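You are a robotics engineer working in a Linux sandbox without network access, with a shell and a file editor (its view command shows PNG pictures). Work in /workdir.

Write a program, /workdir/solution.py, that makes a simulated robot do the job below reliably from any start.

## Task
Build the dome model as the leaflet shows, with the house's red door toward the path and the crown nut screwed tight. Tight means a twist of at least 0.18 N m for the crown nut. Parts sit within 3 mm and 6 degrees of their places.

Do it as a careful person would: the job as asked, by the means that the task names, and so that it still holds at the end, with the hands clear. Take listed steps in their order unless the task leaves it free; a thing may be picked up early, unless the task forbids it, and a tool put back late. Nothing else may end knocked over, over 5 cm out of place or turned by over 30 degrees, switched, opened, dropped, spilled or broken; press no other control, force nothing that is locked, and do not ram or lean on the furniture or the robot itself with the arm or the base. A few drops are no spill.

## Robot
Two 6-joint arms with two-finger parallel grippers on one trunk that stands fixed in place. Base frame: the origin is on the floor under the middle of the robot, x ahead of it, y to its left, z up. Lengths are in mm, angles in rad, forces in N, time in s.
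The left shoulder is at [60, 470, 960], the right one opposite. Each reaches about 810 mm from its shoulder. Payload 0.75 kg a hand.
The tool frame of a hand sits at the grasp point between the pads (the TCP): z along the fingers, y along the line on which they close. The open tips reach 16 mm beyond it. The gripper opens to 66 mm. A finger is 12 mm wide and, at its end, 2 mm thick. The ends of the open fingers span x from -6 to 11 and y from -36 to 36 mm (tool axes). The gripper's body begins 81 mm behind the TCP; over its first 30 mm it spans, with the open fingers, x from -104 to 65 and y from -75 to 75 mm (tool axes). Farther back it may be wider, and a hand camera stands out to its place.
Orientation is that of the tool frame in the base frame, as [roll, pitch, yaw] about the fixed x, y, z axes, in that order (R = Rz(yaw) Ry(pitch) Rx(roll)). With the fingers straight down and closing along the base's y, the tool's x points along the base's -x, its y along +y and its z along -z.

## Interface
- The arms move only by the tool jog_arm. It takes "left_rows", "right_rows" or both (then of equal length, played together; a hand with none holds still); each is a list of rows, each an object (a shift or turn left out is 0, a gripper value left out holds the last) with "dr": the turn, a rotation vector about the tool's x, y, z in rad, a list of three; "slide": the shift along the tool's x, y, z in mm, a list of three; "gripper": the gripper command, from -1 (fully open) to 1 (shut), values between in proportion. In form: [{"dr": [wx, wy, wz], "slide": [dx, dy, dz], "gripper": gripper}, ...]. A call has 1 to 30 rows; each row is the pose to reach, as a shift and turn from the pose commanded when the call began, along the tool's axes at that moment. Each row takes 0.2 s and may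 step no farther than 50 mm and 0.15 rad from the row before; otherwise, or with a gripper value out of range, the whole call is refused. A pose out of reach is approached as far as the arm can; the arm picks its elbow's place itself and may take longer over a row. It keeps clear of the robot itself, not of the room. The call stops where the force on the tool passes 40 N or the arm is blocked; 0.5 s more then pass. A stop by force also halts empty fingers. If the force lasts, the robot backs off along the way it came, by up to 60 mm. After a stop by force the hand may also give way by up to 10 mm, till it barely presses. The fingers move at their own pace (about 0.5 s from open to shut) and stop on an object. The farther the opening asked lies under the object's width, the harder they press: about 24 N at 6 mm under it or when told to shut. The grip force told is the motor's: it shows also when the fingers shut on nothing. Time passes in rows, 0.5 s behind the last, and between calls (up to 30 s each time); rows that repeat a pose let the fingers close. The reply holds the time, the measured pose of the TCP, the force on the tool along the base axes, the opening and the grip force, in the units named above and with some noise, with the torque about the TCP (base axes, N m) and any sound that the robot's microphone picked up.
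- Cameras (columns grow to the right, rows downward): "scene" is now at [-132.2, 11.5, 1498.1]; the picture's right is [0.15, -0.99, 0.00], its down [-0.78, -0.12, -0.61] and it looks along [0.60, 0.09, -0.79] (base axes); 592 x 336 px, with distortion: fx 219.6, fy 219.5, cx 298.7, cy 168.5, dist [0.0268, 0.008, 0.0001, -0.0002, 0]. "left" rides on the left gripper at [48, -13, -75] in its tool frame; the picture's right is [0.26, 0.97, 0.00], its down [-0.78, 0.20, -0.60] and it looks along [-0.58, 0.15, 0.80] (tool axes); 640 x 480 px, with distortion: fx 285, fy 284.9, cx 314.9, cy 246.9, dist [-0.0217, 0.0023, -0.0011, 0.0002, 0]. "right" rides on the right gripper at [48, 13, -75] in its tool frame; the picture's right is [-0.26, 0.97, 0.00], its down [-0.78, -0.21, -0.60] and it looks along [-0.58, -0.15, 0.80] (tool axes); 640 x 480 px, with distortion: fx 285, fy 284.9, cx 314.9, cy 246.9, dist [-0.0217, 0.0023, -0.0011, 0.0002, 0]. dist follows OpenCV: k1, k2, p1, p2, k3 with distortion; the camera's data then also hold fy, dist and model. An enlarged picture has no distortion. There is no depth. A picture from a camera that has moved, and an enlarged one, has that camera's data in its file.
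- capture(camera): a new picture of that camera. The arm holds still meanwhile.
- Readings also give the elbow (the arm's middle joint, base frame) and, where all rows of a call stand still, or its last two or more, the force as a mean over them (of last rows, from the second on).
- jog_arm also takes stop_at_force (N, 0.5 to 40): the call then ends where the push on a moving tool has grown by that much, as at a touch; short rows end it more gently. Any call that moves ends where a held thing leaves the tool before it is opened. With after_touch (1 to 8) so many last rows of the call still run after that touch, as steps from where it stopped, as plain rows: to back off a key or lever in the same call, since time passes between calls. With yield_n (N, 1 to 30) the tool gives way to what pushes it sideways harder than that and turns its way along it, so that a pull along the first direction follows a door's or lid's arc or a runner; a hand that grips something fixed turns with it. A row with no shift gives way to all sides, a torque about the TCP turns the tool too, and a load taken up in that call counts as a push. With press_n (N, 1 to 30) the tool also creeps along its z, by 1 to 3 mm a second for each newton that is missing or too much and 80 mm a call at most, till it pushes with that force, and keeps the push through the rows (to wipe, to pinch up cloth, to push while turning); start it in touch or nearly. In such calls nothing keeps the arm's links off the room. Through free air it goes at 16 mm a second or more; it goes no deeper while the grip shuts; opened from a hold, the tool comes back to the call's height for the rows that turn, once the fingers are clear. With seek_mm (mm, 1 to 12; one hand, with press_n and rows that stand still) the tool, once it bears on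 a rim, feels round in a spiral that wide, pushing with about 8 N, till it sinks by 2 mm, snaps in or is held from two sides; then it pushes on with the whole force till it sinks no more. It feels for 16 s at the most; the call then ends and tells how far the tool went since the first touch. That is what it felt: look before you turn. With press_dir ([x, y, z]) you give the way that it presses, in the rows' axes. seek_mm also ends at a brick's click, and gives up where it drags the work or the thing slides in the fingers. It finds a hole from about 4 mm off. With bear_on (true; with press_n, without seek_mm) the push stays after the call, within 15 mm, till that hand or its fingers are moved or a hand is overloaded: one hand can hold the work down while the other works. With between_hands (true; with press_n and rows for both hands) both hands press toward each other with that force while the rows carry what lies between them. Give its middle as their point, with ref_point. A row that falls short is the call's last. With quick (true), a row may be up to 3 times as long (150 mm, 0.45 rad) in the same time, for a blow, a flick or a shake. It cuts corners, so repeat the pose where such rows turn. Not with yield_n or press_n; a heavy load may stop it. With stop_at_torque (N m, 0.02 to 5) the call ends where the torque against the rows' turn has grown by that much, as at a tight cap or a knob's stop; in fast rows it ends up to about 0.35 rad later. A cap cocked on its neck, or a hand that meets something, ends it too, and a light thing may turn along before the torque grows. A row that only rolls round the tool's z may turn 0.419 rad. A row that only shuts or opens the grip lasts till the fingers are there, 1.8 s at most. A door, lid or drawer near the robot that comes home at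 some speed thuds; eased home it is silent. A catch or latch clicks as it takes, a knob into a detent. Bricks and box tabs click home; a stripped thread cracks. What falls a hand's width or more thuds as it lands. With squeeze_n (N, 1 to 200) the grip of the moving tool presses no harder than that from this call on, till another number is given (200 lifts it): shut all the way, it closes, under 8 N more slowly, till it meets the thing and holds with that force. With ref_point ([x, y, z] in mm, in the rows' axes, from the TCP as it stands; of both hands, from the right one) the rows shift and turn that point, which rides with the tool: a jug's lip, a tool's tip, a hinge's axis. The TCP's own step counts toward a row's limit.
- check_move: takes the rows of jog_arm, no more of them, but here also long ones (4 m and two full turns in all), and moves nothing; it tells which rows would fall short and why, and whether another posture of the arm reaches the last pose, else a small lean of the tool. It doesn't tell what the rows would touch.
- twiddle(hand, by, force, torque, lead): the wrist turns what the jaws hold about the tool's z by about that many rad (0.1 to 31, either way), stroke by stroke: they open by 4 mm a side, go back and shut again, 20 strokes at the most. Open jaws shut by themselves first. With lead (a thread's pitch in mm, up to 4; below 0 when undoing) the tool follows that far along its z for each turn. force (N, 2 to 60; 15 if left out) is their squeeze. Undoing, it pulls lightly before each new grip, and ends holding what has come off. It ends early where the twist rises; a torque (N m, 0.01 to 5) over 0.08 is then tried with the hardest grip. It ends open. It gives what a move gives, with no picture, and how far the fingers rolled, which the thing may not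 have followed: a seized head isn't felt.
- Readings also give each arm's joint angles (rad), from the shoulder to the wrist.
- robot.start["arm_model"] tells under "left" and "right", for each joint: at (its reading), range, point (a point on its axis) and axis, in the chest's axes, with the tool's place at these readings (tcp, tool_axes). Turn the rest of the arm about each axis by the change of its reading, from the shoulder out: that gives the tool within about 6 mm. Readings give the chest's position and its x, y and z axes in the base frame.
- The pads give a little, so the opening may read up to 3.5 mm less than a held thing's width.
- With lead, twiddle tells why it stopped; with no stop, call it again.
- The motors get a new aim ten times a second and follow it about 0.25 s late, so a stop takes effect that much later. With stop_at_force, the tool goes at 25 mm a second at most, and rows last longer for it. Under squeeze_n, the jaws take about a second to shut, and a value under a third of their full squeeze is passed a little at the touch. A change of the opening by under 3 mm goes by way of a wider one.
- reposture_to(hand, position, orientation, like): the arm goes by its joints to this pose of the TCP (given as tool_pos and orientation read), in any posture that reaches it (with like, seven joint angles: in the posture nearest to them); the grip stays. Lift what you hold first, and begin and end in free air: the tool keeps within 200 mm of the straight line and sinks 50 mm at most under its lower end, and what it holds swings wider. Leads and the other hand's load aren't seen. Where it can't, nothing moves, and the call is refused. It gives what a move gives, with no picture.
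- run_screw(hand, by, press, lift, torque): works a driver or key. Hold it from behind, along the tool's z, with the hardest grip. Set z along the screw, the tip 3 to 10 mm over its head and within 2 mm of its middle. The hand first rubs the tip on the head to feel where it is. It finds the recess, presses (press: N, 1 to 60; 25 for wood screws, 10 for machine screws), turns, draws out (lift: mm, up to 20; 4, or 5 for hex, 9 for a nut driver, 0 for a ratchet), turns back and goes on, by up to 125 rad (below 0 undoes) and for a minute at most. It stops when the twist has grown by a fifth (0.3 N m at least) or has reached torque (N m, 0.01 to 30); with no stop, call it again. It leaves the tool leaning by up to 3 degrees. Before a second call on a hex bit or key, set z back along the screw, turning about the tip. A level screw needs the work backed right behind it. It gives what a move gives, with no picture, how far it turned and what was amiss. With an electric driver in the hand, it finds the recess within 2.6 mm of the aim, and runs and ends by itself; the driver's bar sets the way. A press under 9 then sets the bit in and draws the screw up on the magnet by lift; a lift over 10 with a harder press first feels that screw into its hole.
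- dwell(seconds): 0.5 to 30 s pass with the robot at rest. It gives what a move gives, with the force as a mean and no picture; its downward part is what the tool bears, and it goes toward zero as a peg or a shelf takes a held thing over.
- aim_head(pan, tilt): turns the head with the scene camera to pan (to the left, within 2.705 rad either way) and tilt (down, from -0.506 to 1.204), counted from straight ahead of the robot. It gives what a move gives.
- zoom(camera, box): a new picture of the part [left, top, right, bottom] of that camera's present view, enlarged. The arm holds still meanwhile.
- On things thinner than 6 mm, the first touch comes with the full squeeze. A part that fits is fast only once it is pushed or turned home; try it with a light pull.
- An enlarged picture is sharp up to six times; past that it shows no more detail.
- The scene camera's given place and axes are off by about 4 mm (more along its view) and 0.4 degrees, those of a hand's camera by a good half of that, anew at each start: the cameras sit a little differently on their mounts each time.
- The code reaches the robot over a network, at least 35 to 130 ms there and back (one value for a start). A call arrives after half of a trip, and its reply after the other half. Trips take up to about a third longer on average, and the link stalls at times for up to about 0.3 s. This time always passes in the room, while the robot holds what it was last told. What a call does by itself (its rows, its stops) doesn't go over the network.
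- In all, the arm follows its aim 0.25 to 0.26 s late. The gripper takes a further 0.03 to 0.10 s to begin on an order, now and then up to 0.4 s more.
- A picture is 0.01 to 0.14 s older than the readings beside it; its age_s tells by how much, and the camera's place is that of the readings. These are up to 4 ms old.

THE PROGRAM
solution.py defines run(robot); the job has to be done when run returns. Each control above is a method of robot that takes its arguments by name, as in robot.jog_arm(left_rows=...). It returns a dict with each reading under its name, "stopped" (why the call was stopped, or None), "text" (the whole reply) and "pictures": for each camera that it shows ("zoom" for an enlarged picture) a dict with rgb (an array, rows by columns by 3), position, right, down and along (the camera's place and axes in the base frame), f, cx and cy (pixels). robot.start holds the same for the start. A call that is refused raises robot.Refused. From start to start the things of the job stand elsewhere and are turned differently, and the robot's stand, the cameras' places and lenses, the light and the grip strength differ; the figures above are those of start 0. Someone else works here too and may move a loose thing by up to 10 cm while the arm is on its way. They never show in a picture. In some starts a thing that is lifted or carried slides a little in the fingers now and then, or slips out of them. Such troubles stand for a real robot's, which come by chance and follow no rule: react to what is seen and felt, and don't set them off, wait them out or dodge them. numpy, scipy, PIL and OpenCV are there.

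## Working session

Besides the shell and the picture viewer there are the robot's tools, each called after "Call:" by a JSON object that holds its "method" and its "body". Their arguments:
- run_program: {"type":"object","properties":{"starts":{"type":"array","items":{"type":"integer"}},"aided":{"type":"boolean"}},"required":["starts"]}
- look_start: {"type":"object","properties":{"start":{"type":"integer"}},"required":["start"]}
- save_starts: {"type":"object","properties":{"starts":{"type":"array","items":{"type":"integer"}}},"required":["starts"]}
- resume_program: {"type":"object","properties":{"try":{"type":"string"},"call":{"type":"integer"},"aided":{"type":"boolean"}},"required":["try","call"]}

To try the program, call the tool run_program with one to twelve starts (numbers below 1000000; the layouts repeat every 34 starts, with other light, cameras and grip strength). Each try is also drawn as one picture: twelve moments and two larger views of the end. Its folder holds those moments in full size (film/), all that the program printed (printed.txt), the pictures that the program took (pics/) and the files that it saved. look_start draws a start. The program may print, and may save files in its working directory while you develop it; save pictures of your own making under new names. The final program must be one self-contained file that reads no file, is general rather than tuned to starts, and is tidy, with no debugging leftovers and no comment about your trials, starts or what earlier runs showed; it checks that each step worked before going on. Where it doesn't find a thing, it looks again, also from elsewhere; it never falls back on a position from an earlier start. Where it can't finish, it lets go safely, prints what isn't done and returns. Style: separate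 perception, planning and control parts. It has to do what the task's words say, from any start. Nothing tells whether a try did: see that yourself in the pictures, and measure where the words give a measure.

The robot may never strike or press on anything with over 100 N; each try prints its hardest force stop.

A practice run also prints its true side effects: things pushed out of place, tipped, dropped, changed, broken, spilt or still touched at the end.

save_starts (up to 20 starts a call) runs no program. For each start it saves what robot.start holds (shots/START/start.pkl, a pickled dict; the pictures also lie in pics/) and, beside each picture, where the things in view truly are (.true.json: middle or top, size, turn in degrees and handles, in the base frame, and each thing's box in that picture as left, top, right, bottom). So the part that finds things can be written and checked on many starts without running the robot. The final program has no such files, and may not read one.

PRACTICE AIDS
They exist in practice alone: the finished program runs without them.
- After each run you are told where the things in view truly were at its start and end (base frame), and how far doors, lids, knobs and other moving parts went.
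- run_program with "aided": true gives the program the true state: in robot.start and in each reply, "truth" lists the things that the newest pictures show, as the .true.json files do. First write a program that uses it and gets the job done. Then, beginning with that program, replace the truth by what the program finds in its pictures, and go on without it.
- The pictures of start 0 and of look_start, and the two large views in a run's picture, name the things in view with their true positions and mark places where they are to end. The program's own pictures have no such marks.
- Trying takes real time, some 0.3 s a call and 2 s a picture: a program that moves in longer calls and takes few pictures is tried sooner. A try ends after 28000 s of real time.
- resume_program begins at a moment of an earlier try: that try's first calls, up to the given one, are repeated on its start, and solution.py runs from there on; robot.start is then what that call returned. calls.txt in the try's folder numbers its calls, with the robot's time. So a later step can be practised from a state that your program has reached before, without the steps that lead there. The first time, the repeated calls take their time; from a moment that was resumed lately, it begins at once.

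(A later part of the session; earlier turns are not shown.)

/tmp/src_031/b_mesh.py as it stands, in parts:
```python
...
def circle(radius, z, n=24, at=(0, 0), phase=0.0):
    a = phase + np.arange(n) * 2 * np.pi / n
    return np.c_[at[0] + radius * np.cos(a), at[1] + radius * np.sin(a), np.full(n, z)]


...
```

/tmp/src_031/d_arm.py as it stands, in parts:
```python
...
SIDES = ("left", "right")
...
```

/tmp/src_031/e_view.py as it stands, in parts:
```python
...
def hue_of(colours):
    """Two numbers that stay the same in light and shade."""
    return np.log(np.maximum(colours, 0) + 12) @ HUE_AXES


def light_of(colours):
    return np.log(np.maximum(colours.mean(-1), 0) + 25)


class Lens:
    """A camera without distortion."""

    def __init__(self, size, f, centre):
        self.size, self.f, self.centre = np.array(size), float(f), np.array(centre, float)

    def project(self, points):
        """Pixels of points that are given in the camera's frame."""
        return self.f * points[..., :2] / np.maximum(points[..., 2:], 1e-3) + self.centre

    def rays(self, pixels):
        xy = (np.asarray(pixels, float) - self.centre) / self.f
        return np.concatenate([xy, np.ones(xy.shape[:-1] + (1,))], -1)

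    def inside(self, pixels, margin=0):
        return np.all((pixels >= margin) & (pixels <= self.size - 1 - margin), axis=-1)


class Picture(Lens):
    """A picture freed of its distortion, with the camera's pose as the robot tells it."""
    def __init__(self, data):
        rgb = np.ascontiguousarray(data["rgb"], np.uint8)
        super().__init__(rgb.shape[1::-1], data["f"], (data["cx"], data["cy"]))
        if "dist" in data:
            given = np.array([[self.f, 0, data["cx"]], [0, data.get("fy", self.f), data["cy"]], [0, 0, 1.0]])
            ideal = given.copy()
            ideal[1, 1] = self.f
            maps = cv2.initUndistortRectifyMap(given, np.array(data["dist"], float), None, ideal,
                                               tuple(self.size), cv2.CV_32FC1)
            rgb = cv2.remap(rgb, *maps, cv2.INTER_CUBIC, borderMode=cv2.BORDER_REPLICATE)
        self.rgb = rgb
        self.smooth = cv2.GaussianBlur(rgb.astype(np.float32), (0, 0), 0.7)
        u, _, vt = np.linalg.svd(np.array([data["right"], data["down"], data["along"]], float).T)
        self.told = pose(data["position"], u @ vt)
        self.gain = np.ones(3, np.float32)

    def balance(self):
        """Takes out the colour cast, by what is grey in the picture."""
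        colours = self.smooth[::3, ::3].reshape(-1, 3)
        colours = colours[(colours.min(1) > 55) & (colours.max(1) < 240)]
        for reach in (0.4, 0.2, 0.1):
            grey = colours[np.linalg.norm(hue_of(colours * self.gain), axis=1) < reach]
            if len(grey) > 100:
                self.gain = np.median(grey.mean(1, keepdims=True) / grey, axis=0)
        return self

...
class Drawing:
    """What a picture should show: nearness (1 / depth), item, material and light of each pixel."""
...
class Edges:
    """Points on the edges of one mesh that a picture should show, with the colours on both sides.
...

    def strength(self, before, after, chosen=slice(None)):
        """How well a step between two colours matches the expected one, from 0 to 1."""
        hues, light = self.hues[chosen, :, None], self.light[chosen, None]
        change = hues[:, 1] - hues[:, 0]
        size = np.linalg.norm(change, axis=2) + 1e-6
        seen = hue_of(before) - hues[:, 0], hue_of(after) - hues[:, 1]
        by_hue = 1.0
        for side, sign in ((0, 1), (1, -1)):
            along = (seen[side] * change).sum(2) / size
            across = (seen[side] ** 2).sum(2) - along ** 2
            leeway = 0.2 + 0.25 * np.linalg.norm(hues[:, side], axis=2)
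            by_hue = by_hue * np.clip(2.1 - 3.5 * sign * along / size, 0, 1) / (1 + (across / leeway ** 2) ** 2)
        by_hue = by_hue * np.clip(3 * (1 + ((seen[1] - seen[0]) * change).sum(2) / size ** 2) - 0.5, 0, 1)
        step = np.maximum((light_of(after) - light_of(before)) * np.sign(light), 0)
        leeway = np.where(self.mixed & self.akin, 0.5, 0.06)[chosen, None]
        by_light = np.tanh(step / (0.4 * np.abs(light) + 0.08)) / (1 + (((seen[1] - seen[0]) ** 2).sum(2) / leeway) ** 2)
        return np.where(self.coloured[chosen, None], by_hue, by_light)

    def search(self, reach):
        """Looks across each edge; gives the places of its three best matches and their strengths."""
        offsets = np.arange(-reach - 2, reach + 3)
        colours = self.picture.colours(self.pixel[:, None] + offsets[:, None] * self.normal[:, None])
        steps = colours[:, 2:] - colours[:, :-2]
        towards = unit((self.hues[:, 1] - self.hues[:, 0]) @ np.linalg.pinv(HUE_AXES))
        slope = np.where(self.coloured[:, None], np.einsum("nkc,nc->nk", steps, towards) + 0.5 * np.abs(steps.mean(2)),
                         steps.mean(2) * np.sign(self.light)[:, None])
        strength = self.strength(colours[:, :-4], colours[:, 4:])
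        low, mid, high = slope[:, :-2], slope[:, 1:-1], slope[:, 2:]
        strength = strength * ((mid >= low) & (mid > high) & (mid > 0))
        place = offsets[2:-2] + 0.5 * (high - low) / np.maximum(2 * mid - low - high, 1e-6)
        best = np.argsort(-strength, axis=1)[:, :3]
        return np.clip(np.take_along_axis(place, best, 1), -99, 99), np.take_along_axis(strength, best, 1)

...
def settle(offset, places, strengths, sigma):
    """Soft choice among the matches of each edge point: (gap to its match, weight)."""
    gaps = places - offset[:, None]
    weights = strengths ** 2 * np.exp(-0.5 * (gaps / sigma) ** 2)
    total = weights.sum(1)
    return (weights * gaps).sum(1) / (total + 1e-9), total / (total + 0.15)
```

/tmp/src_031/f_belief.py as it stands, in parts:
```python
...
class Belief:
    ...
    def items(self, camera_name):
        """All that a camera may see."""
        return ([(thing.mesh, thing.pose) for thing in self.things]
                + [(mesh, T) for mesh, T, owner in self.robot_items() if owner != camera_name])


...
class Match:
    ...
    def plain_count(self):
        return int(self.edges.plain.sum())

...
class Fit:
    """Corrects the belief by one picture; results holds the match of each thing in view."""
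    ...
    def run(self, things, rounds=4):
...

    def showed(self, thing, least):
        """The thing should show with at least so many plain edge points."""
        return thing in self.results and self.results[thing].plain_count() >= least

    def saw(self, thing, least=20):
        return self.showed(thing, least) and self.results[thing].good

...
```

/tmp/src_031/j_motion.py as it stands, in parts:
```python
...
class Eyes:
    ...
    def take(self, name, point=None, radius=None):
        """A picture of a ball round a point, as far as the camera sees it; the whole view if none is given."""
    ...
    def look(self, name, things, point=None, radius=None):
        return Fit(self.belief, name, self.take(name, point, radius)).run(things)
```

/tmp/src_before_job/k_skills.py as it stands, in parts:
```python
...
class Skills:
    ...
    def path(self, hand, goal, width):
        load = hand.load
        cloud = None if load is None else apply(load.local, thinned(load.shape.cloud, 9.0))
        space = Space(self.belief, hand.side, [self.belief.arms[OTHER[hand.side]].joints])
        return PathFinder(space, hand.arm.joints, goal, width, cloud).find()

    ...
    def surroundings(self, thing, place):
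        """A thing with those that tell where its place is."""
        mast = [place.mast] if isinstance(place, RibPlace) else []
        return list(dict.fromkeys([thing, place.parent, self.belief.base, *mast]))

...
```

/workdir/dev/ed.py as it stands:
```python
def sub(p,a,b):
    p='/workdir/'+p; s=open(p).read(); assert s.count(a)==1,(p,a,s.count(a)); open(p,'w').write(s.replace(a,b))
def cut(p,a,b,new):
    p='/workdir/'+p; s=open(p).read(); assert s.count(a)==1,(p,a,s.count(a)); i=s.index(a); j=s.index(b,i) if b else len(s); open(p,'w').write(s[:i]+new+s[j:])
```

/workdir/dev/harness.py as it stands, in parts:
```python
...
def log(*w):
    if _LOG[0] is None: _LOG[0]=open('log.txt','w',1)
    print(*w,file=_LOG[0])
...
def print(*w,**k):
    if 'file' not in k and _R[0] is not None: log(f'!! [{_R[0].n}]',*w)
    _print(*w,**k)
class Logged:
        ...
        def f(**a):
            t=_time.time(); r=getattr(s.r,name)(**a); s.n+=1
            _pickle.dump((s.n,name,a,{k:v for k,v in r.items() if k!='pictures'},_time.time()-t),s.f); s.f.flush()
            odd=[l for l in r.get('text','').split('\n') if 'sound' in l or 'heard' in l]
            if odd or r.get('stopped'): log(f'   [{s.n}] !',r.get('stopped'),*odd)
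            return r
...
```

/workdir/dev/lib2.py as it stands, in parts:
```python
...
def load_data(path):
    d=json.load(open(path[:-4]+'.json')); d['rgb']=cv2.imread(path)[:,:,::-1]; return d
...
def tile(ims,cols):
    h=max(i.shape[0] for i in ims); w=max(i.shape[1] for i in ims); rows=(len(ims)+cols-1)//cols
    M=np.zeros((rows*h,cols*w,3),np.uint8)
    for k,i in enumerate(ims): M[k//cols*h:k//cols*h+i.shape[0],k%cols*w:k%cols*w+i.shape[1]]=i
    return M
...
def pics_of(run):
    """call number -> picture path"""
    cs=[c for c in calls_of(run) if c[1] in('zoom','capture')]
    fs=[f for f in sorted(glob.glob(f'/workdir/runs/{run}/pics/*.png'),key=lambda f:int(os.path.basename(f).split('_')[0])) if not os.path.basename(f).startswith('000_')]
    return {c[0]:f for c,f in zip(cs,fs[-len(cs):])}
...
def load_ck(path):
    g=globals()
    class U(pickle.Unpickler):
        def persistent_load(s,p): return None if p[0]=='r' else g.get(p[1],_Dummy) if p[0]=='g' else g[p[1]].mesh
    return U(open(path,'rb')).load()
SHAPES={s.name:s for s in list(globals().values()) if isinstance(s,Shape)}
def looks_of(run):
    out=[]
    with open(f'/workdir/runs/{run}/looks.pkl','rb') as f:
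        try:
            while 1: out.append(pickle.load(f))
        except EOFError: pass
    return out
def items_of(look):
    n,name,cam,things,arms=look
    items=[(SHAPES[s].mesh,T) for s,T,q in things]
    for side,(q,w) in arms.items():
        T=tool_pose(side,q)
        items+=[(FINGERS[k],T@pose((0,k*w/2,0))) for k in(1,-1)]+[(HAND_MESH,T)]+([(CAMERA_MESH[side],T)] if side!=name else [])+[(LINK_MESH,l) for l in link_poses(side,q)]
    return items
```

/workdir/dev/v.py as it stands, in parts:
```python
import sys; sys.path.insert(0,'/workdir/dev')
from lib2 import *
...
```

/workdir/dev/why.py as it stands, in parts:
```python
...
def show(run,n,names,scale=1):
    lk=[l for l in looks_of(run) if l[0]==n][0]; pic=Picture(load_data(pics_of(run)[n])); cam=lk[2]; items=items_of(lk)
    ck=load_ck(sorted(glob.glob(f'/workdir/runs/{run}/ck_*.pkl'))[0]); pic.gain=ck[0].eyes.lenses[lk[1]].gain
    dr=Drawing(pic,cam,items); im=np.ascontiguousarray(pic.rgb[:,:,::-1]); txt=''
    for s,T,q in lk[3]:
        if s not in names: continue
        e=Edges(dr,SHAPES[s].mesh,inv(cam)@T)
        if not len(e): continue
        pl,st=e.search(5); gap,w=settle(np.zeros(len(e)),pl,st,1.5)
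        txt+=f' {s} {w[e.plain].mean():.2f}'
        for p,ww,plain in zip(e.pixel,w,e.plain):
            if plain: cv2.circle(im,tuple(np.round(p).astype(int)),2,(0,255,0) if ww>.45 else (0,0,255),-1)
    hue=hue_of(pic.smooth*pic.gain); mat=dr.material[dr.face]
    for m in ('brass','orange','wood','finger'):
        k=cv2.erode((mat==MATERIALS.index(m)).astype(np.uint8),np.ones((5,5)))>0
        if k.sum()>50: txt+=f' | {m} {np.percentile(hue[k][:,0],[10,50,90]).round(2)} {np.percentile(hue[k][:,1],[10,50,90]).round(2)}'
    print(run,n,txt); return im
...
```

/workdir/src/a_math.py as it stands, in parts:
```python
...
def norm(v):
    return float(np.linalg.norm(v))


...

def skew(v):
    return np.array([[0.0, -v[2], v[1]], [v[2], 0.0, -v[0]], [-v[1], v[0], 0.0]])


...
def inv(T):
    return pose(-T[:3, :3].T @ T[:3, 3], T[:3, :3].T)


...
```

```bash
cd /workdir; python3 - <<'P'
import sys; sys.path.insert(0,'dev')
from ed import *
sub('src/e_view.py','''        self.smooth = cv2.GaussianBlur(rgb.astype(np.float32), (0, 0), 0.7)
''','''        self.smooth = cv2.GaussianBlur(unclipped(rgb), (0, 0), 0.7)
''')
sub('src/e_view.py','''class Lens:
''','''def unclipped(rgb):
    """Gives warm colours back the red that they lose where a picture is too bright."""
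    colours = rgb.astype(np.float32)
    bright = rgb[..., 0] > 247
    red, green, blue = colours[bright].T
    colours[bright, 0] = np.maximum(red, green * np.minimum((green / (blue + 1)) ** 0.7, 1.25))
    return colours


class Lens:
''')
sub('src/e_view.py','''    def balance(self):
        """Takes out the colour cast, by what is grey in the picture."""
        colours = self.smooth[::3, ::3].reshape(-1, 3)
        colours = colours[(colours.min(1) > 55) & (colours.max(1) < 240)]
''','''    def balance(self, colours=None):
        """Takes out the colour cast, by what is grey among some colours, or else in the picture."""
        colours = (self.smooth[::3, ::3] if colours is None else colours).reshape(-1, 3)
        colours = colours[(colours.min(1) > 55) & (colours.max(1) < 240)]
''')
sub('src/j_motion.py','''        return Fit(self.belief, name, self.take(name, point, radius)).run(things)
''','''        """Fits some things to a new picture. The table round the base tells a hand camera's colour cast."""
        fit = Fit(self.belief, name, self.take(name, point, radius)).run(things)
        if name in SIDES and fit.saw(self.belief.base, 100):
            self.lenses[name].balance(fit.surroundings(self.belief.base))
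        return fit
''')
sub('src/f_belief.py','''    def showed(self, thing, least):
''','''    def surroundings(self, thing):
        """The colours, as they are in the picture, of the table round a thing."""
        edges = self.results[thing].edges
        sides = edges.pixel[:, None] + np.array([-8, -5, 5, 8])[:, None] * edges.normal[:, None]
        return self.picture.colours(sides)[np.repeat(~edges.hues.any(2), 2, axis=1)] / self.picture.gain

    def showed(self, thing, least):
''')
P
grep -n "smooth\|\.rgb" src/*.py; sed -n '/^class Search/,/^def try_poses/p' src/g_find.py; grep -n "look\b\|def take\|Fit\b\|class \|balance" dev/mock.py | head -40
```

```text
src/e_view.py:59:        self.rgb = rgb
src/e_view.py:60:        self.smooth = cv2.GaussianBlur(unclipped(rgb), (0, 0), 0.7)
src/e_view.py:67:        colours = (self.smooth[::3, ::3] if colours is None else colours).reshape(-1, 3)
src/e_view.py:78:        return cv2.remap(self.smooth, pixels[..., 0], pixels[..., 1], cv2.INTER_LINEAR,
src/f_belief.py:400:        faces, colours = drawing.face[shown] - 1, picture.smooth[shown] * picture.gain
src/g_find.py:46:        self.hues = hue_of(picture.smooth * picture.gain)
class Search:
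    """Looks for a thing in a picture by its colours and outline, where the known things do not explain them."""

    def __init__(self, belief, name, picture):
        self.belief, self.picture = belief, picture
        self.camera = belief.cameras[name].pose @ belief.take_camera(name, picture)
        self.known = Drawing(picture, self.camera, belief.items(name))
        self.hues = hue_of(picture.smooth * picture.gain)

    def explained(self, material):
        """Where a known thing of about this colour shows."""
        alike = likeness(HUES, material) > 0.15
        return cv2.dilate(alike[self.known.material[self.known.face]].astype(np.uint8), np.ones((5, 5))) > 0

    def blobs(self, shape):
        """The pixels of each patch in the colour of a shape, the largest first."""
        material = MATERIALS.index(shape.material)
        mask = (likeness(self.hues, material) > 0.5) & ~self.explained(material)
        mask = cv2.morphologyEx(mask.astype(np.uint8), cv2.MORPH_CLOSE, np.ones((3, 3)))
        _, labels, stats, _ = cv2.connectedComponentsWithStats(mask)
        largest = 1 + np.argsort(-stats[1:, cv2.CC_STAT_AREA])[:25]
        return [np.argwhere(labels == i)[:, ::-1] for i in largest if stats[i, cv2.CC_STAT_AREA] > 12]

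    def at_height(self, rays, z):
        """Where rays in the base's axes meet a level plane."""
        return self.camera[:3, 3] + rays * (z - self.camera[2, 3]) / np.minimum(rays[..., 2:], -0.02)

    def rays(self, pixels):
        return self.picture.rays(pixels) @ self.camera[:3, :3].T

    def turf_middle(self):
        """The middle of the largest patch of turf, at the distance at which it has the turf's size."""
        for pixels in self.blobs(BASE)[:1]:
            eye = self.camera[:3, 3]
            offsets = self.at_height(self.rays(pixels), eye[2] - 100) - eye
            middle, radius = cv2.minEnclosingCircle(offsets[:, :2].astype(np.float32))
            return eye + np.append(middle, -100) * (BASE_RADIUS - 5) / radius
        return None

    def spots(self, shape):
        """Points on the table at which there is enough of a shape's colour."""
        spots, table = [], self.belief.table.pose[:3, 3]
        for pixels in self.blobs(shape):
            middle = (pixels.min(0) + pixels.max(0)) / 2
            point = self.at_height(self.rays(middle), table[2] + min(shape.centre[2], 60))
            area = len(pixels) * (norm(point - self.camera[:3, 3]) / self.picture.f) ** 2
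            within = 170 < point[0] < table[0] + 280 and abs(point[1] - table[1]) < 720
            if within and area > 120 and all(norm(point - spot) > 0.5 * shape.radius for spot in spots):
                spots.append(point)
        return spots

    def window(self, point, radius, size, materials):
        """A view straight at a ball of twice a radius: its lens, its pose and the evidence for each material.

        The evidence is 1 where the colour shows, -1 where it lacks and 0 where the picture cannot tell.
        """
        ray = point - self.camera[:3, 3]
        view = pose(self.camera[:3, 3], turn_between(self.camera[:3, 2], unit(ray)) @ self.camera[:3, :3])
        lens = Lens((4 * size + 1,) * 2, size * norm(ray) / radius, (2 * size,) * 2)
        rays = lens.rays(np.moveaxis(np.indices(lens.size)[::-1], 0, -1)) @ (inv(self.camera) @ view)[:3, :3].T
        pixels = self.picture.project(rays)
        index, hues = self.known.index(pixels), hue_of(self.picture.colours(pixels))
        depth = apply(inv(self.camera), point)[2] - 0.4 * radius
        shows = self.picture.inside(pixels) & (self.known.nearness[index] * depth < 1)
        evidence = {}
        for material in materials:
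            shown = np.where(shows, 2 * likeness(hues, material) - 1, 0)
            evidence[material] = np.where(self.explained(material)[index], np.minimum(shown, 0), shown).astype(np.float32)
        return lens, view, evidence

    def best_of(self, thing, rest, point, yaws):
        """Slides the outlines of a thing, turned by each yaw, over the picture: (score, yaw, its middle)."""
        belief, shape = self.belief, thing.shape
        riders = [other for other in belief.kit if thing in other.carriers and other.found]
        parts = [(part.mesh, inv(thing.pose) @ part.pose) for part in [thing, *riders]]
        materials = np.intersect1d(np.concatenate([mesh.materials for mesh, _ in parts]), COLOURED)
        floor = belief.table.pose[2, 3] + support_height(belief, point) * (shape not in (BASE, RACK))
        point = self.at_height(point - self.camera[:3, 3], floor + apply(rest, shape.centre)[2])
        size = 50 if shape.radius > 70 else 26
        lens, view, evidence = self.window(point, 1.1 * shape.radius + 4, size, materials)
        small = Lens((2 * size + 1,) * 2, lens.f, (size, size))
        any_colour = np.maximum(np.maximum.reduce(list(evidence.values())), 0)
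        best = (-np.inf, 0.0, point)
        for yaw in yaws:
            T = pose((*point[:2], floor), rot_z(yaw)) @ rest
            drawing = Drawing(small, view, [(mesh, T @ local) for mesh, local in parts])
            shown, covered = drawing.material[drawing.face], (drawing.face > 0).astype(np.uint8)
            rim = cv2.dilate(covered, np.ones((9, 9))) - cv2.dilate(covered, np.ones((3, 3)))
            pairs = [(-any_colour, rim)] + [(evidence[material], shown == material) for material in materials]
            scores = sum(cv2.matchTemplate(image, mask.astype(np.float32), cv2.TM_CCORR) for image, mask in pairs)
            _, score, _, at = cv2.minMaxLoc(scores)
            score /= np.isin(shown, materials).sum() + 1
            if score > best[0]:
                best = (score, yaw, self.at_height(view[:3, :3] @ lens.rays(np.add(at, size)), point[2]))
        return best

    def guesses(self, thing, point, rests):
        """For each way of resting, the best (score, pose) of a thing near a point."""
        shape, guesses = thing.shape, []
        for rest in rests:
            symmetry = shape.symmetry if abs(rest[2, 2]) > 0.999 else 1
            yaws = np.arange(0, 360 / symmetry, 10) * DEG if symmetry else np.zeros(1)
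            score, yaw, middle = self.best_of(thing, rest, point, yaws)
            if score > -0.1:
                score, yaw, middle = self.best_of(thing, rest, middle, yaw + np.arange(-4, 5) * 3 * DEG if symmetry else yaws)
            guesses.append((score, pose(middle - apply(rest, shape.centre)[2] * UP, rot_z(yaw)) @ rest))
        return guesses


def try_poses(belief, name, picture, thing, parent, trials):
5:class Obj:
8:class Mock:
9:    class Refused(Exception): pass
```

```bash
cd /workdir; cat > /tmp/t3.py <<'P'
import sys; sys.path.insert(0,'/workdir/dev')
import lib2
from lib2 import *
def gains(run):
    j=load_ck(sorted(glob.glob(f'/workdir/runs/{run}/ck_*.pkl'))[0]); return {k:l.gain for k,l in j.eyes.lenses.items()}
def q(pic,l,i):
    it=items_of(l); dr=Drawing(pic,l[2],it); s,T,_=l[3][i]
    e=Edges(dr,SHAPES[s].mesh,inv(l[2])@T)
    if e.plain.sum()<10: return np.nan,e
    pl,st=e.search(4); g,w=settle(np.zeros(len(e)),pl,st,0.9); return w[e.plain].mean(),e
new=lib2.unclipped
for st in map(int,sys.argv[1:]):
    run=f'031_start{st}'
    P=pics_of(run); LK=looks_of(run); G=gains(run); G2=dict(G); rows=[]
    for l in LK:
        if l[1]=='scene': continue
        d=load_data(P[l[0]])
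        lib2.unclipped=lambda r:r.astype(np.float32); old=Picture(d); old.gain=G[l[1]]
        lib2.unclipped=new; pic=Picture(d); pic.gain=G2[l[1]]
        for i,(s,T,qq) in enumerate(l[3]):
            if qq is None: continue
            if s=='base' and qq>0.45:
                _,e=q(pic,l,i)
                if e.plain.sum()>=100:
                    sides=e.pixel[:,None]+np.array([-8,-5,5,8])[:,None]*e.normal[:,None]
                    G2[l[1]]=pic.balance(pic.colours(sides)[np.repeat(~e.hues.any(2),2,axis=1)]/pic.gain).gain; rows.append((l[0],l[1],'gain',*hue_of(100*pic.gain)))
            if qq<0.6 and s!='rack': rows.append((l[0],l[1],s,qq,q(old,l,i)[0],q(pic,l,i)[0]))
    for side in SIDES:
        g=np.array([r[3:] for r in rows if r[1]==side and r[2]=='gain']); print(st,side,hue_of(100*G[side]),'->',np.percentile(g[:,0],[0,10,50,90,100]),len(g))
    for s in SHAPES:
        a=np.array([r[3:] for r in rows if r[2]==s])
        if len(a): print('  ',s,len(a),np.nanmean(a,0))
    print([(r[0],r[2],round(r[4],2),round(r[5],2)) for r in rows if r[2]=='rib' and r[3]<0.42][:40])
P
time python3 /tmp/t3.py 11 6
```

```text
11 left [-0.213 -0.041] -> [-0.124 -0.121 -0.105 -0.096 -0.093] 57
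11 right [-0.135  0.016] -> [-0.187 -0.168 -0.143 -0.137 -0.133] 59
   base 39 [0.548 0.535 0.692]
   house 30 [0.463 0.451 0.457]
   roof 12 [0.485 0.443 0.454]
   tree 4 [0.574 0.578 0.568]
   mast 16 [0.479 0.532 0.539]
   rib 60 [0.466 0.456 0.478]
   nut 46 [0.298 0.304 0.339]
[(204, 'rib', np.float64(0.35), np.float64(0.35)), (237, 'rib', np.float64(0.24), np.float64(0.42)), (238, 'rib', np.float64(0.21), np.float64(0.41)), (246, 'rib', np.float64(0.3), np.float64(0.31)), (317, 'rib', np.float64(0.01), np.float64(0.03)), (318, 'rib', np.float64(0.01), np.float64(0.01)), (350, 'rib', np.float64(0.11), np.float64(0.11)), (380, 'rib', nan, nan), (380, 'rib', np.float64(0.04), np.float64(0.12)), (381, 'rib', np.float64(0.04), np.float64(0.09)), (389, 'rib', np.float64(0.23), np.float64(0.23)), (389, 'rib', np.float64(0.39), np.float64(0.4)), (397, 'rib', np.float64(0.05), np.float64(0.11)), (398, 'rib', np.float64(0.11), np.float64(0.12)), (405, 'rib', np.float64(0.25), np.float64(0.25)), (405, 'rib', np.float64(0.55), np.float64(0.57)), (631, 'rib', nan, nan), (631, 'rib', nan, nan), (633, 'rib', nan, nan)]
6 left [-0.022 -0.004] -> [0.034 0.056 0.067 0.081 0.091] 65
6 right [0.085 0.024] -> [0.066 0.08  0.097 0.106 0.117] 82
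   base 5 [0.558 0.561 0.624]
   house 11 [0.508 0.507 0.513]
   roof 4 [0.438 0.424 0.45 ]
   tree 3 [0.552 0.641 0.646]
   mast 15 [0.518 0.507 0.522]
   rib 23 [0.5   0.492 0.52 ]
   nut 36 [0.443 0.466 0.483]
[(346, 'rib', np.float64(0.34), np.float64(0.3)), (457, 'rib', np.float64(0.35), np.float64(0.41)), (458, 'rib', np.float64(0.37), np.float64(0.43)), (462, 'rib', np.float64(0.17), np.float64(0.17)), (472, 'rib', np.float64(0.16), np.float64(0.19)), (476, 'rib', np.float64(0.0), np.float64(0.0)), (743, 'rib', np.float64(0.79), np.float64(0.79))]
real	0m26.190s
user	0m25.743s
sys	0m0.296s
```

```bash
cd /workdir; cat > /tmp/t4.py <<'P'
import sys; sys.path.insert(0,'/workdir/dev')
import lib2
from lib2 import *
run='031_start11'; P=pics_of(run); LK={l[0]:l for l in looks_of(run)}; ims=[]
for n in (238,318,381,398):
    j=load_ck(f'/workdir/runs/{run}/ck_{n}.pkl'); b=j.belief; name=LK[n][1]
    pic=Picture(load_data(P[n])); pic.gain=j.eyes.lenses[name].gain
    if name=='left': pic.gain=np.array([0.95,0.99,1.07],np.float32)
    t=j.part; f=Fit(b,name,pic).run([t]); m=f.results[t]; print(n,name,m.quality,m.plain_count(),hue_of(100*pic.gain))
    e=m.edges; im=(255*(pic.rgb[:,:,::-1]/255.)**0.6).astype(np.uint8).copy()
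    for p,s_,pp in zip(e.pixel,m.strengths[:,0],e.plain):
        if pp: cv2.circle(im,tuple(np.round(p).astype(int)),2,(0,int(255*s_),int(255*(1-s_))),-1)
    c=pic.colours(e.pixel[:,None]+np.array([-3,3])[:,None]*e.normal[:,None])
    for k in np.flatnonzero(e.plain&(m.strengths[:,0]<0.5))[::12]: print('   ',e.hues[k].ravel(),hue_of(c[k]).ravel(),c[k].ravel().round(),m.strengths[k,0].round(2))
    ims.append(im)
cv2.imwrite('/tmp/a.png',tile(ims,2))
P
python3 /tmp/t4.py
```

```text
238 right 0.44420203525901875 137 [-0.135  0.016]
    [0.54 0.11 0.   0.  ] [ 0.199  0.081  0.151 -0.079] [244. 232. 198.  37.  31.  30.] 0.11
    [0.04 0.   0.54 0.11] [0.323 0.136 0.603 0.091] [166. 153. 117. 113.  86.  57.] 0.18
    [0.54 0.11 0.   0.  ] [ 0.314  0.085  0.043 -0.005] [286. 257. 206. 147. 143. 141.] 0.21
    [0.   0.   0.54 0.11] [ 0.189 -0.002  0.298  0.083] [104.  94.  84. 283. 256. 207.] 0.0
    [0.54 0.11 0.   0.  ] [ 0.312  0.084  0.022 -0.001] [287. 257. 207. 195. 192. 190.] 0.44
318 left 0.5848413829276835 103 [-0.106 -0.026]
    [0.54 0.11 0.   0.  ] [ 0.286  0.091 -0.011 -0.021] [213. 195. 157. 142. 141. 144.] 0.49
    [0.54 0.11 0.95 0.37] [0.375 0.078 0.709 0.024] [209. 181. 140.  45.  28.  16.] 0.0
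    [0.26 0.43 0.54 0.11] [0.425 0.372 0.375 0.077] [ 71.  72.  42. 206. 178. 138.] 0.28
381 right 0.38641106893287525 133 [-0.135  0.016]
    [0.54 0.11 0.   0.  ] [ 0.29   0.087  0.164 -0.056] [265. 241. 195.  35.  30.  28.] 0.0
    [0.54 0.11 0.   0.  ] [ 0.478  0.082  0.199 -0.014] [127. 103.  74.  54.  47.  42.] 0.38
    [0.54 0.11 0.   0.  ] [ 0.283  0.09  -0.002 -0.014] [265. 242. 197. 161. 160. 161.] 0.34
    [0.   0.   0.54 0.11] [0.198 0.006 0.315 0.085] [109.  98.  87. 271. 243. 194.] 0.0
    [0.   0.   0.54 0.11] [0.203 0.004 0.289 0.081] [115. 103.  92. 273. 247. 201.] 0.0
    [0.   0.   0.54 0.11] [0.158 0.003 0.346 0.095] [128. 118. 107. 238. 211. 165.] 0.0
    [0.54 0.11 0.   0.  ] [0.411 0.122 0.4   0.114] [249. 217. 161. 249. 217. 163.] 0.0
398 right 0.36253562884867363 136 [-0.135  0.016]
    [0.   0.   0.54 0.11] [0.213 0.003 0.304 0.083] [132. 118. 105. 245. 221. 178.] 0.01
    [0.54 0.11 0.   0.  ] [ 0.291  0.088 -0.001 -0.008] [241. 219. 177. 147. 146. 147.] 0.37
    [0.04 0.   0.54 0.11] [ 0.212 -0.007  0.395  0.072] [ 33.  28.  24. 187. 159. 122.] 0.0
    [0.   0.   0.54 0.11] [0.158 0.019 0.406 0.072] [ 96.  89.  80. 213. 180. 138.] 0.33
    [0.54 0.11 0.   0.  ] [0.373 0.094 0.168 0.026] [239. 209. 161. 141. 131. 117.] 0.2
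    [0.   0.   0.54 0.11] [0.181 0.018 0.338 0.089] [ 99.  90.  80. 239. 212. 167.] 0.0
    [0.54 0.11 0.   0.  ] [0.352 0.094 0.154 0.033] [239. 211. 164. 140. 132. 118.] 0.2
    [0.   0.   0.54 0.11] [ 0.14  -0.013  0.521  0.119] [ 49.  44.  41. 207. 169. 118.] 0.05
    [0.54 0.11 0.   0.  ] [0.512 0.116 0.203 0.014] [208. 171. 120.  52.  46.  40.] 0.13
```

```bash
cd /workdir; cp -r src /tmp/src_032pre; python3 - <<'P'
import sys; sys.path.insert(0,'dev')
from ed import *
cut('src/e_view.py','''    def strength(self, before, after, chosen=slice(None)):''','''    def search(self, reach):''','''    def strength(self, before, after, chosen=slice(None)):
        """How well a step between two colours matches the expected one, from 0 to 1.

        A face with a sheen on it is paler than its material, and stands out by its brightness instead.
        """
        hues, light = self.hues[chosen, :, None], self.light[chosen, None]
        change = hues[:, 1] - hues[:, 0]
        size = np.linalg.norm(change, axis=2) + 1e-6
        seen = hue_of(before) - hues[:, 0], hue_of(after) - hues[:, 1]
        share = 1 + ((seen[1] - seen[0]) * change).sum(2) / size ** 2
        rise = light_of(after) - light_of(before)
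        by_hue, by_sheen = ramp(share, 0.17, 0.5), 0.0
        for side, sign, colours in ((0, 1, before), (1, -1, after)):
            along = (seen[side] * change).sum(2) / size
            across = (seen[side] ** 2).sum(2) - along ** 2
            depth = np.linalg.norm(hues[:, side], axis=2)
            by_hue = by_hue * ramp(sign * along / size, 0.6, 0.31) / (1 + (across / (0.2 + 0.25 * depth) ** 2) ** 2)
            pale = (depth > 0.3) / (1 + (((seen[side] + 0.35 * hues[:, side]) ** 2).sum(2) / 0.03) ** 2)
            by_sheen = by_sheen + pale * ramp(colours.mean(2), 150, 180) * ramp(-sign * rise, 0.2, 0.4)
        by_hue = np.maximum(by_hue, 0.9 * by_sheen * ramp(share, 0, 0.12))
        leeway = np.where(self.mixed & self.akin, 0.5, 0.06)[chosen, None]
        by_light = np.tanh(np.maximum(rise * np.sign(light), 0) / (0.4 * np.abs(light) + 0.08))
        by_light = by_light / (1 + (((seen[1] - seen[0]) ** 2).sum(2) / leeway) ** 2)
        return np.where(self.coloured[chosen, None], by_hue, by_light)

''')
sub('src/a_math.py','''def skew(v):''','''def ramp(value, none, full):
    """0 at one value, 1 at another, and in proportion between them."""
    return np.clip((value - none) / (full - none), 0, 1)


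def skew(v):''')
P
python3 /tmp/t4.py | grep -v "^    "; python3 /tmp/t3.py 11 6 | grep -v float64
```

```text
238 right 0.4860563018870939 137 [-0.135  0.016]
318 left 0.6254583283114459 104 [-0.106 -0.026]
381 right 0.4798678843270165 126 [-0.135  0.016]
398 right 0.7048507126768078 137 [-0.135  0.016]
11 left [-0.213 -0.041] -> [-0.124 -0.121 -0.105 -0.096 -0.093] 57
11 right [-0.135  0.016] -> [-0.187 -0.168 -0.143 -0.137 -0.133] 59
   base 39 [0.548 0.542 0.692]
   house 30 [0.463 0.449 0.456]
   roof 12 [0.485 0.443 0.453]
   tree 4 [0.574 0.577 0.567]
   mast 16 [0.479 0.531 0.538]
   rib 60 [0.466 0.466 0.494]
   nut 46 [0.298 0.303 0.338]
6 left [-0.022 -0.004] -> [0.034 0.056 0.067 0.081 0.091] 65
6 right [0.085 0.024] -> [0.066 0.08  0.097 0.106 0.117] 82
   base 5 [0.558 0.563 0.625]
   house 11 [0.508 0.505 0.512]
   roof 4 [0.438 0.423 0.449]
   tree 3 [0.552 0.64  0.644]
   mast 15 [0.518 0.506 0.521]
   rib 23 [0.5   0.492 0.52 ]
   nut 36 [0.443 0.465 0.482]
```

```bash
cd /workdir; sed -n 335,372p runs/031_start6/log.txt; echo; grep -n "!!" runs/031_start10/log.txt; awk '/\[33[0-9]\]|\[34[0-9]\]|\[35[01]\]|placed/' runs/031_start10/log.txt | tail -32
```

```text
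   [441] look scene: base:0.75/179 rack:0.76/169 rib:0.85/40 house:0.31/35 rib:0.73/32 mast:0.81/30 roof:0.48/25 rib:0.81/22 tree:0.78/13 rib:0.87/12
   [442] look scene: base:0.74/177 hoop:0.85/119 rib:0.86/38 house:0.40/30 rib:0.71/30 mast:0.79/25 roof:0.49/22 rib:0.81/19 tree:0.83/13
   [443] look scene: 
[443] step rib pick 0.33 left [-2.58  0.   39.93] 6.0 0.4s
   [445] look left: rack:0.72/209 rib:0.79/40
   [448] look left: rib:0.67/96
   [450] grip 5.1 6.0 31.3 [ 1.22 -0.89 -1.   -0.15  0.31 -0.35]
   [452] look left: rib:0.47/78
   in hand True [-0.    0.53 -0.51  0.16 -1.58  0.68] w 5.1
[452] step rib set in -0.10 0.0s
   [457] look left: base:0.79/289 rib:0.39/62
   [458] look left: base:0.80/292 rib:0.40/61
   in hand False [-0.01  0.   -0.02  0.    0.03 -0.  ] w 5.1
   [460] look right: base:0.74/275 rack:0.75/115 mast:0.84/45 rib:0.70/44 rib:0.69/44 rib:0.80/40 rib:0.83/35 rib:0.84/27 tree:0.68/25 roof:0.85/22 house:0.51/19
   [462] look left: base:0.80/293 rib:0.31/57 mast:0.59/4
   [463] look right: base:0.74/312 rib:0.79/105
   [463] measure [-0.51  0.08 32.8   1.54  0.32 -0.93] stray 1.4 
   [468] line_up [-0.41 -0.54 18.36 -0.18 -0.15 -0.09] stray 0.7 
   [469] enter [-0.98  1.24 10.73 -0.08  0.08 -0.08] stray 1.6 True
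   [471] rock [ 1.58  1.7   2.52 -0.19 -0.32 -0.05] stray 2.3 
   [472] look left: base:0.76/291 rib:0.26/56
   [473] look right: base:0.70/294 rib:0.81/110
   [473] measure [-1.18  0.81  2.75 -1.41  4.2  -1.02] stray 4.4 
   [475] rock [ 2.08  1.75  0.91 -0.15 -0.35 -0.25] stray 2.7 
   [476] look left: base:0.79/288 rib:0.39/55
   [477] look right: base:0.71/292 rib:0.79/94
   [477] measure [-1.22  1.15  1.24 -1.25  5.05 -0.53] stray 3.8 
   [477] seat [-1.22  1.15  1.24 -1.25  5.05 -0.53] stray 3.8 True
   [480] look left: base:0.82/291 rib:0.78/60 mast:0.38/22
   [481] look right: base:0.66/286 rib:0.81/163 mast:0.78/88
   placed rib 6 [-0.15 -0.37  0.76 -1.    6.76  0.15] misfit 3.46
!! [481] Setback: the rib 6 does not sit right
== checkpoint 481 recover
   [486] look scene: base:0.79/236 rack:0.79/223 rib:0.84/41 rib:0.84/40 house:0.32/35 rib:0.76/34 rib:0.71/29 mast:0.85/26 roof:0.53/26 rib:0.81/22 rib:0.77/19 tree:0.78/13
   [487] look scene: base:0.78/239 hoop:0.85/148 rib:0.84/41 rib:0.84/40 house:0.31/34 rib:0.69/31 rib:0.65/31 mast:0.80/27 roof:0.48/25 nut:0.85/24 rib:0.73/22 rib:0.80/21
   [489] look left: base:0.70/280 rack:0.65/148 rib:0.62/74 rib:0.59/64 rib:0.75/57 rib:0.77/51 hoop:0.83/43 mast:0.72/40 rib:0.77/21 house:0.35/19 roof:0.71/18 tree:0.60/15 nut:0.38/14
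   [491] look right: base:0.68/290 rib:0.79/92 rib:0.64/73 rack:0.71/66 rib:0.78/55 mast:0.69/49 rib:0.77/46 tree:0.61/15 roof:0.67/14 house:0.64/12 rib:0.45/9
   [492] look left: base:0.63/283 rib:0.66/121 rib:0.60/105 rib:0.80/97 rib:0.76/93 mast:0.79/71 rib:0.74/35 roof:0.79/27 tree:0.73/22 house:0.62/22 rib:0.83/15 tree:0.76/13

277:!! [351] Setback: the rib 4 does not sit right
513:!! [661] The model is built and the crown nut is tight.
   placed roof [-0.52  0.67  0.22 -0.05 -0.07 -0.04] misfit 0.30
   placed right tree [-0.34 -0.36  0.17 -0.06  0.16  0.01] misfit 0.15
   placed left tree [ 0.11 -0.    0.06 -0.18  0.11  0.03] misfit 0.07
   placed mast [-0.18 -0.12  0.06 -0.17  0.17 -0.68] misfit 0.12
   placed rib 1 [-0.04 -0.15  0.31  0.04  0.19  0.04] misfit 0.19
   placed rib 2 [-0.19  0.2   0.52  0.11  0.04  0.22] misfit 0.19
   placed rib 3 [-0.25  0.54 -0.05  0.1   0.19 -0.2 ] misfit 0.20
   [331] look right: base:0.82/242 rack:0.71/161 rib:0.60/83 mast:0.70/61 tree:0.77/49 roof:0.83/44 tree:0.77/32 rib:0.87/32 rib:0.85/30
   [333] look left: base:0.76/282 rib:0.77/70 mast:0.82/36
   [334] look right: base:0.82/294 rib:0.69/107 mast:0.75/15
   [334] measure [-0.74  1.52 33.36 -0.02 -0.04 -0.16] stray 1.7 
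   [337] line_up [-0.46 -0.02 17.92  0.09  0.01 -0.39] stray 0.5 
   [339] rock [ 2.76  0.22  5.48  0.26 -0.31  0.93] stray 2.8 
   [339] enter [ 2.76  0.22  5.48  0.26 -0.31  0.93] stray 2.8 True
   [341] rock [ 3.4  -1.99  2.45  0.3  -0.07  0.86] stray 3.9 
   [342] look left: base:0.77/292 rib:0.80/52 mast:0.84/12
   [343] look right: base:0.82/286 rib:0.54/113
   [343] measure [-0.31 -1.18  2.24  1.23  4.23  0.53] stray 3.8 
   [345] rock [ 4.16 -1.85  0.76  0.48 -0.1   1.07] stray 4.6 
   [346] look left: base:0.77/290 rib:0.76/52 mast:0.31/5
   [347] look right: base:0.80/283 rib:0.58/110
   [347] measure [-0.19 -1.49  0.66  0.82  5.01  0.83] stray 3.7 
   [347] seat [-0.19 -1.49  0.66  0.82  5.01  0.83] stray 3.7 True
   [350] look left: base:0.76/297 rib:0.84/45 mast:0.39/6
   [351] look right: base:0.82/263 rib:0.54/102 mast:0.71/77
   placed rib 4 [-0.1  -0.3   1.3   1.69  6.31  0.09] misfit 3.45
!! [351] Setback: the rib 4 does not sit right
   placed rib 4 [-0.47 -0.26  0.31  0.07  0.16 -0.36] misfit 0.17
   placed rib 5 [-0.4   0.41  0.34  0.27  0.02 -0.44] misfit 0.23
   placed rib 6 [-0.37 -0.16  0.28 -0.17  0.05 -0.12] misfit 0.16
   placed hoop [ 0.33 -1.55  0.09  0.02 -0.04 -0.04] misfit 0.53
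   placed crown nut [-0.04  0.01 -0.   -0.    0.15  0.01] misfit 0.02
```

```bash
cd /workdir; cat > /tmp/t5.py <<'P'
import re,glob,sys
import numpy as np
np.set_printoptions(precision=1,suppress=True,linewidth=200)
rows=[]
for f in sorted(glob.glob(f'/workdir/runs/{sys.argv[1]}_start*/log.txt')):
    hist=[]
    for l in open(f):
        m=re.match(r'\s+\[(\d+)\] (measure|rock|enter|seat|line_up) \[(.*)\] stray',l)
        if m: hist.append((m[2],np.array(m[3].split(),float)))
        m=re.match(r'\s+placed (.*?) \[(.*)\] misfit (.*)',l)
        if m:
            if m[1].startswith(sys.argv[2]): rows.append((f.split('/')[-2][4:],m[1],''.join(h[0][0] for h in hist),[h[1] for h in hist if h[0]=='seat'][-1],np.array(m[2].split(),float),float(m[3])))
            hist=[]
rows.sort(key=lambda r:-abs(r[3][4]))
for r in rows[:int(sys.argv[3])]: print(*r)
print(len(rows),np.percentile([r[5] for r in rows],[50,90,97,100]))
import collections; print(collections.Counter(r[2] for r in rows))
P
python3 /tmp/t5.py 031 rib 16; for k in house roof right left mast hoop crown; do python3 /tmp/t5.py 031 $k 2; done
```

```text
start6 rib 6 mlermrms [-1.2  1.1  1.2 -1.2  5.  -0.5] [-0.1 -0.4  0.8 -1.   6.8  0.1] 3.46
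start10 rib 4 mlrermrms [-0.2 -1.5  0.7  0.8  5.   0.8] [-0.1 -0.3  1.3  1.7  6.3  0.1] 3.45
start1 rib 3 mlrems [-0.9  0.1  0.4 -1.   3.1  0.3] [-0.7 -0.1  0.  -0.2  0.2  1.1] 0.31
start3 rib 4 mlrems [-0.6 -0.5  0.5  0.5  1.6  0.6] [-0.5 -0.2  0.2 -0.1  0.1  0.4] 0.2
start8 rib 2 mlremlrems [ 1.1 -0.2  0.2  1.4 -1.4 -0. ] [ 0.1 -0.3  0.  -0.1  0.4 -0.1] 0.26
start13 rib 1 mlerms [-0.5 -0.3  0.2  0.7 -1.4 -0.1] [-0.3 -0.2  0.1  0.5 -0.  -0.4] 0.21
start11 rib 1 mlrerms [ 0.1  0.6  0.5 -1.1 -1.3 -0.4] [-0.1  0.1  0.2  0.4  0.1 -0.3] 0.11
start1 rib 4 mlrems [-0.5 -0.4  0.6  0.7  1.1  0.4] [-0.5 -0.1  0.3 -0.2  0.   0.4] 0.21
start14 rib 6 mlems [-0.6  0.4  0.2 -0.5 -0.9 -0.1] [-0.5  0.1  0.2 -0.1  0.1  0.2] 0.14
start10 rib 1 mlrems [ 0.4 -1.1  0.2  0.1 -0.8 -0.2] [-0.  -0.1  0.3  0.   0.2  0. ] 0.19
start3 rib 3 mlrems [-0.6  0.2  0.2 -1.  -0.8  0.2] [-0.4  0.   0.2  0.1  0.1 -0.3] 0.15
start5 rib 1 mlems [ 0.7  0.2  0.3  0.  -0.7 -0. ] [-0.1  0.1  0.2 -0.1  0.1  0.4] 0.1
start9 rib 1 mlrems [ 0.2  0.4  0.4 -0.5 -0.6  0.9] [-0.5  0.2  0.2 -0.   0.1 -0. ] 0.17
start12 rib 2 mlrems [ 0.3 -0.3  0.5 -0.2  0.6 -0.1] [-0.3 -0.4  0.  -0.   0.1  0.2] 0.19
start7 rib 2 mlrems [ 0.6 -0.7  0.3 -0.1 -0.6  0. ] [-0.1 -0.4  0.3  0.1  0.  -0.1] 0.15
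start8 rib 1 mlerms [-0.9  1.2 -0.7  1.2 -0.5 -0.8] [ 0.3 -0.4  0.1 -0.2  0.1 -0. ] 0.13
74 [0.2 0.3 0.4 3.5]
Counter({'mlems': 52, 'mlrems': 15, 'mlerms': 2, 'mlermrms': 1, 'mlrermrms': 1, 'mlremlrems': 1, 'mlrerms': 1, 'mlermms': 1})
start8 house mlems [-0.6 -0.1  0.1 -0.2 -0.8  0.1] [-0.5 -0.1  0.  -0.2  0.1 -0. ] 0.17
start5 house mlems [ 0.1 -0.4  0.4  0.1 -0.8 -0. ] [-0.3 -0.5  0.1 -0.1 -0.1 -0. ] 0.19
12 [0.2 0.2 0.3 0.3]
Counter({'mlems': 10, 'mlerms': 1, 'mlrems': 1})
start3 roof mlems [ 0.7 -0.5  0.5  0.  -0.4 -0. ] [ 0.4  0.2  0.2 -0.3  0.2 -0.1] 0.17
start14 roof mlems [-0.6 -0.3  0.1 -0.3  0.3  0.2] [-0.4 -0.3  0.2 -0.   0.1  0.3] 0.19
12 [0.2 0.3 0.3 0.3]
Counter({'mlems': 11, 'mlrems': 1})
start12 right tree mlrems [ 0.1  0.4 -0.1  1.   1.9 -3.1] [-0.   0.3 -0.   0.1 -0.1  0. ] 0.08
start6 right tree mlerms [-0.5  0.2 -0.1 -0.2  1.8  0.2] [-0.3  0.1  0.1 -0.1  0.2 -0. ] 0.09
12 [0.1 0.1 0.1 0.1]
Counter({'mlems': 7, 'mlrems': 4, 'mlerms': 1})
start9 left tree mlrems [ 0.2  0.5  0.1 -0.2 -1.7  1.6] [-0.1  0.1  0.1 -0.1  0.3 -0. ] 0.06
start6 left tree mlrems [ 0.4 -0.2  0.  -1.8 -1.2  1.3] [ 0.2 -0.2  0.1 -0.2  0.   0. ] 0.08
12 [0.1 0.1 0.1 0.1]
Counter({'mlems': 7, 'mlrems': 5})
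start11 mast mlems [ 0.2 -0.1  0.3 -0.   0.6  1.3] [ 0.3  0.1  0.   0.1 -0.1  1.4] 0.23
start10 mast mlems [-0.2 -0.   0.  -0.4  0.3 -0.8] [-0.2 -0.1  0.1 -0.2  0.2 -0.7] 0.12
12 [0.2 0.3 0.4 0.5]
Counter({'mlems': 12})
start12 hoop mlems [-0.1 -1.1  1.1 -0.5 -0.5 -0.1] [ 0.1 -1.   0.2 -0.1  0.   0. ] 0.33
start6 hoop mlems [ 0.2 -0.3  1.2 -0.7 -0.4 -0.2] [ 0.2 -0.5  0.   0.   0.1  0. ] 0.19
12 [0.3 0.5 0.6 0.6]
Counter({'mlems': 12})
start11 crown nut mlems [-0.1  0.1 -0.  -0.2 -0.6 -0.2] [ 0.2 -0.   0.   0.   0.1 -0. ] 0.07
start3 crown nut mlrerms [ 0.3 -0.3  0.1  0.1  0.5  0.3] [ 0.5 -0.   0.  -0.   0.1 -0. ] 0.16
12 [0.  0.1 0.1 0.2]
Counter({'mlems': 11, 'mlrerms': 1})
```

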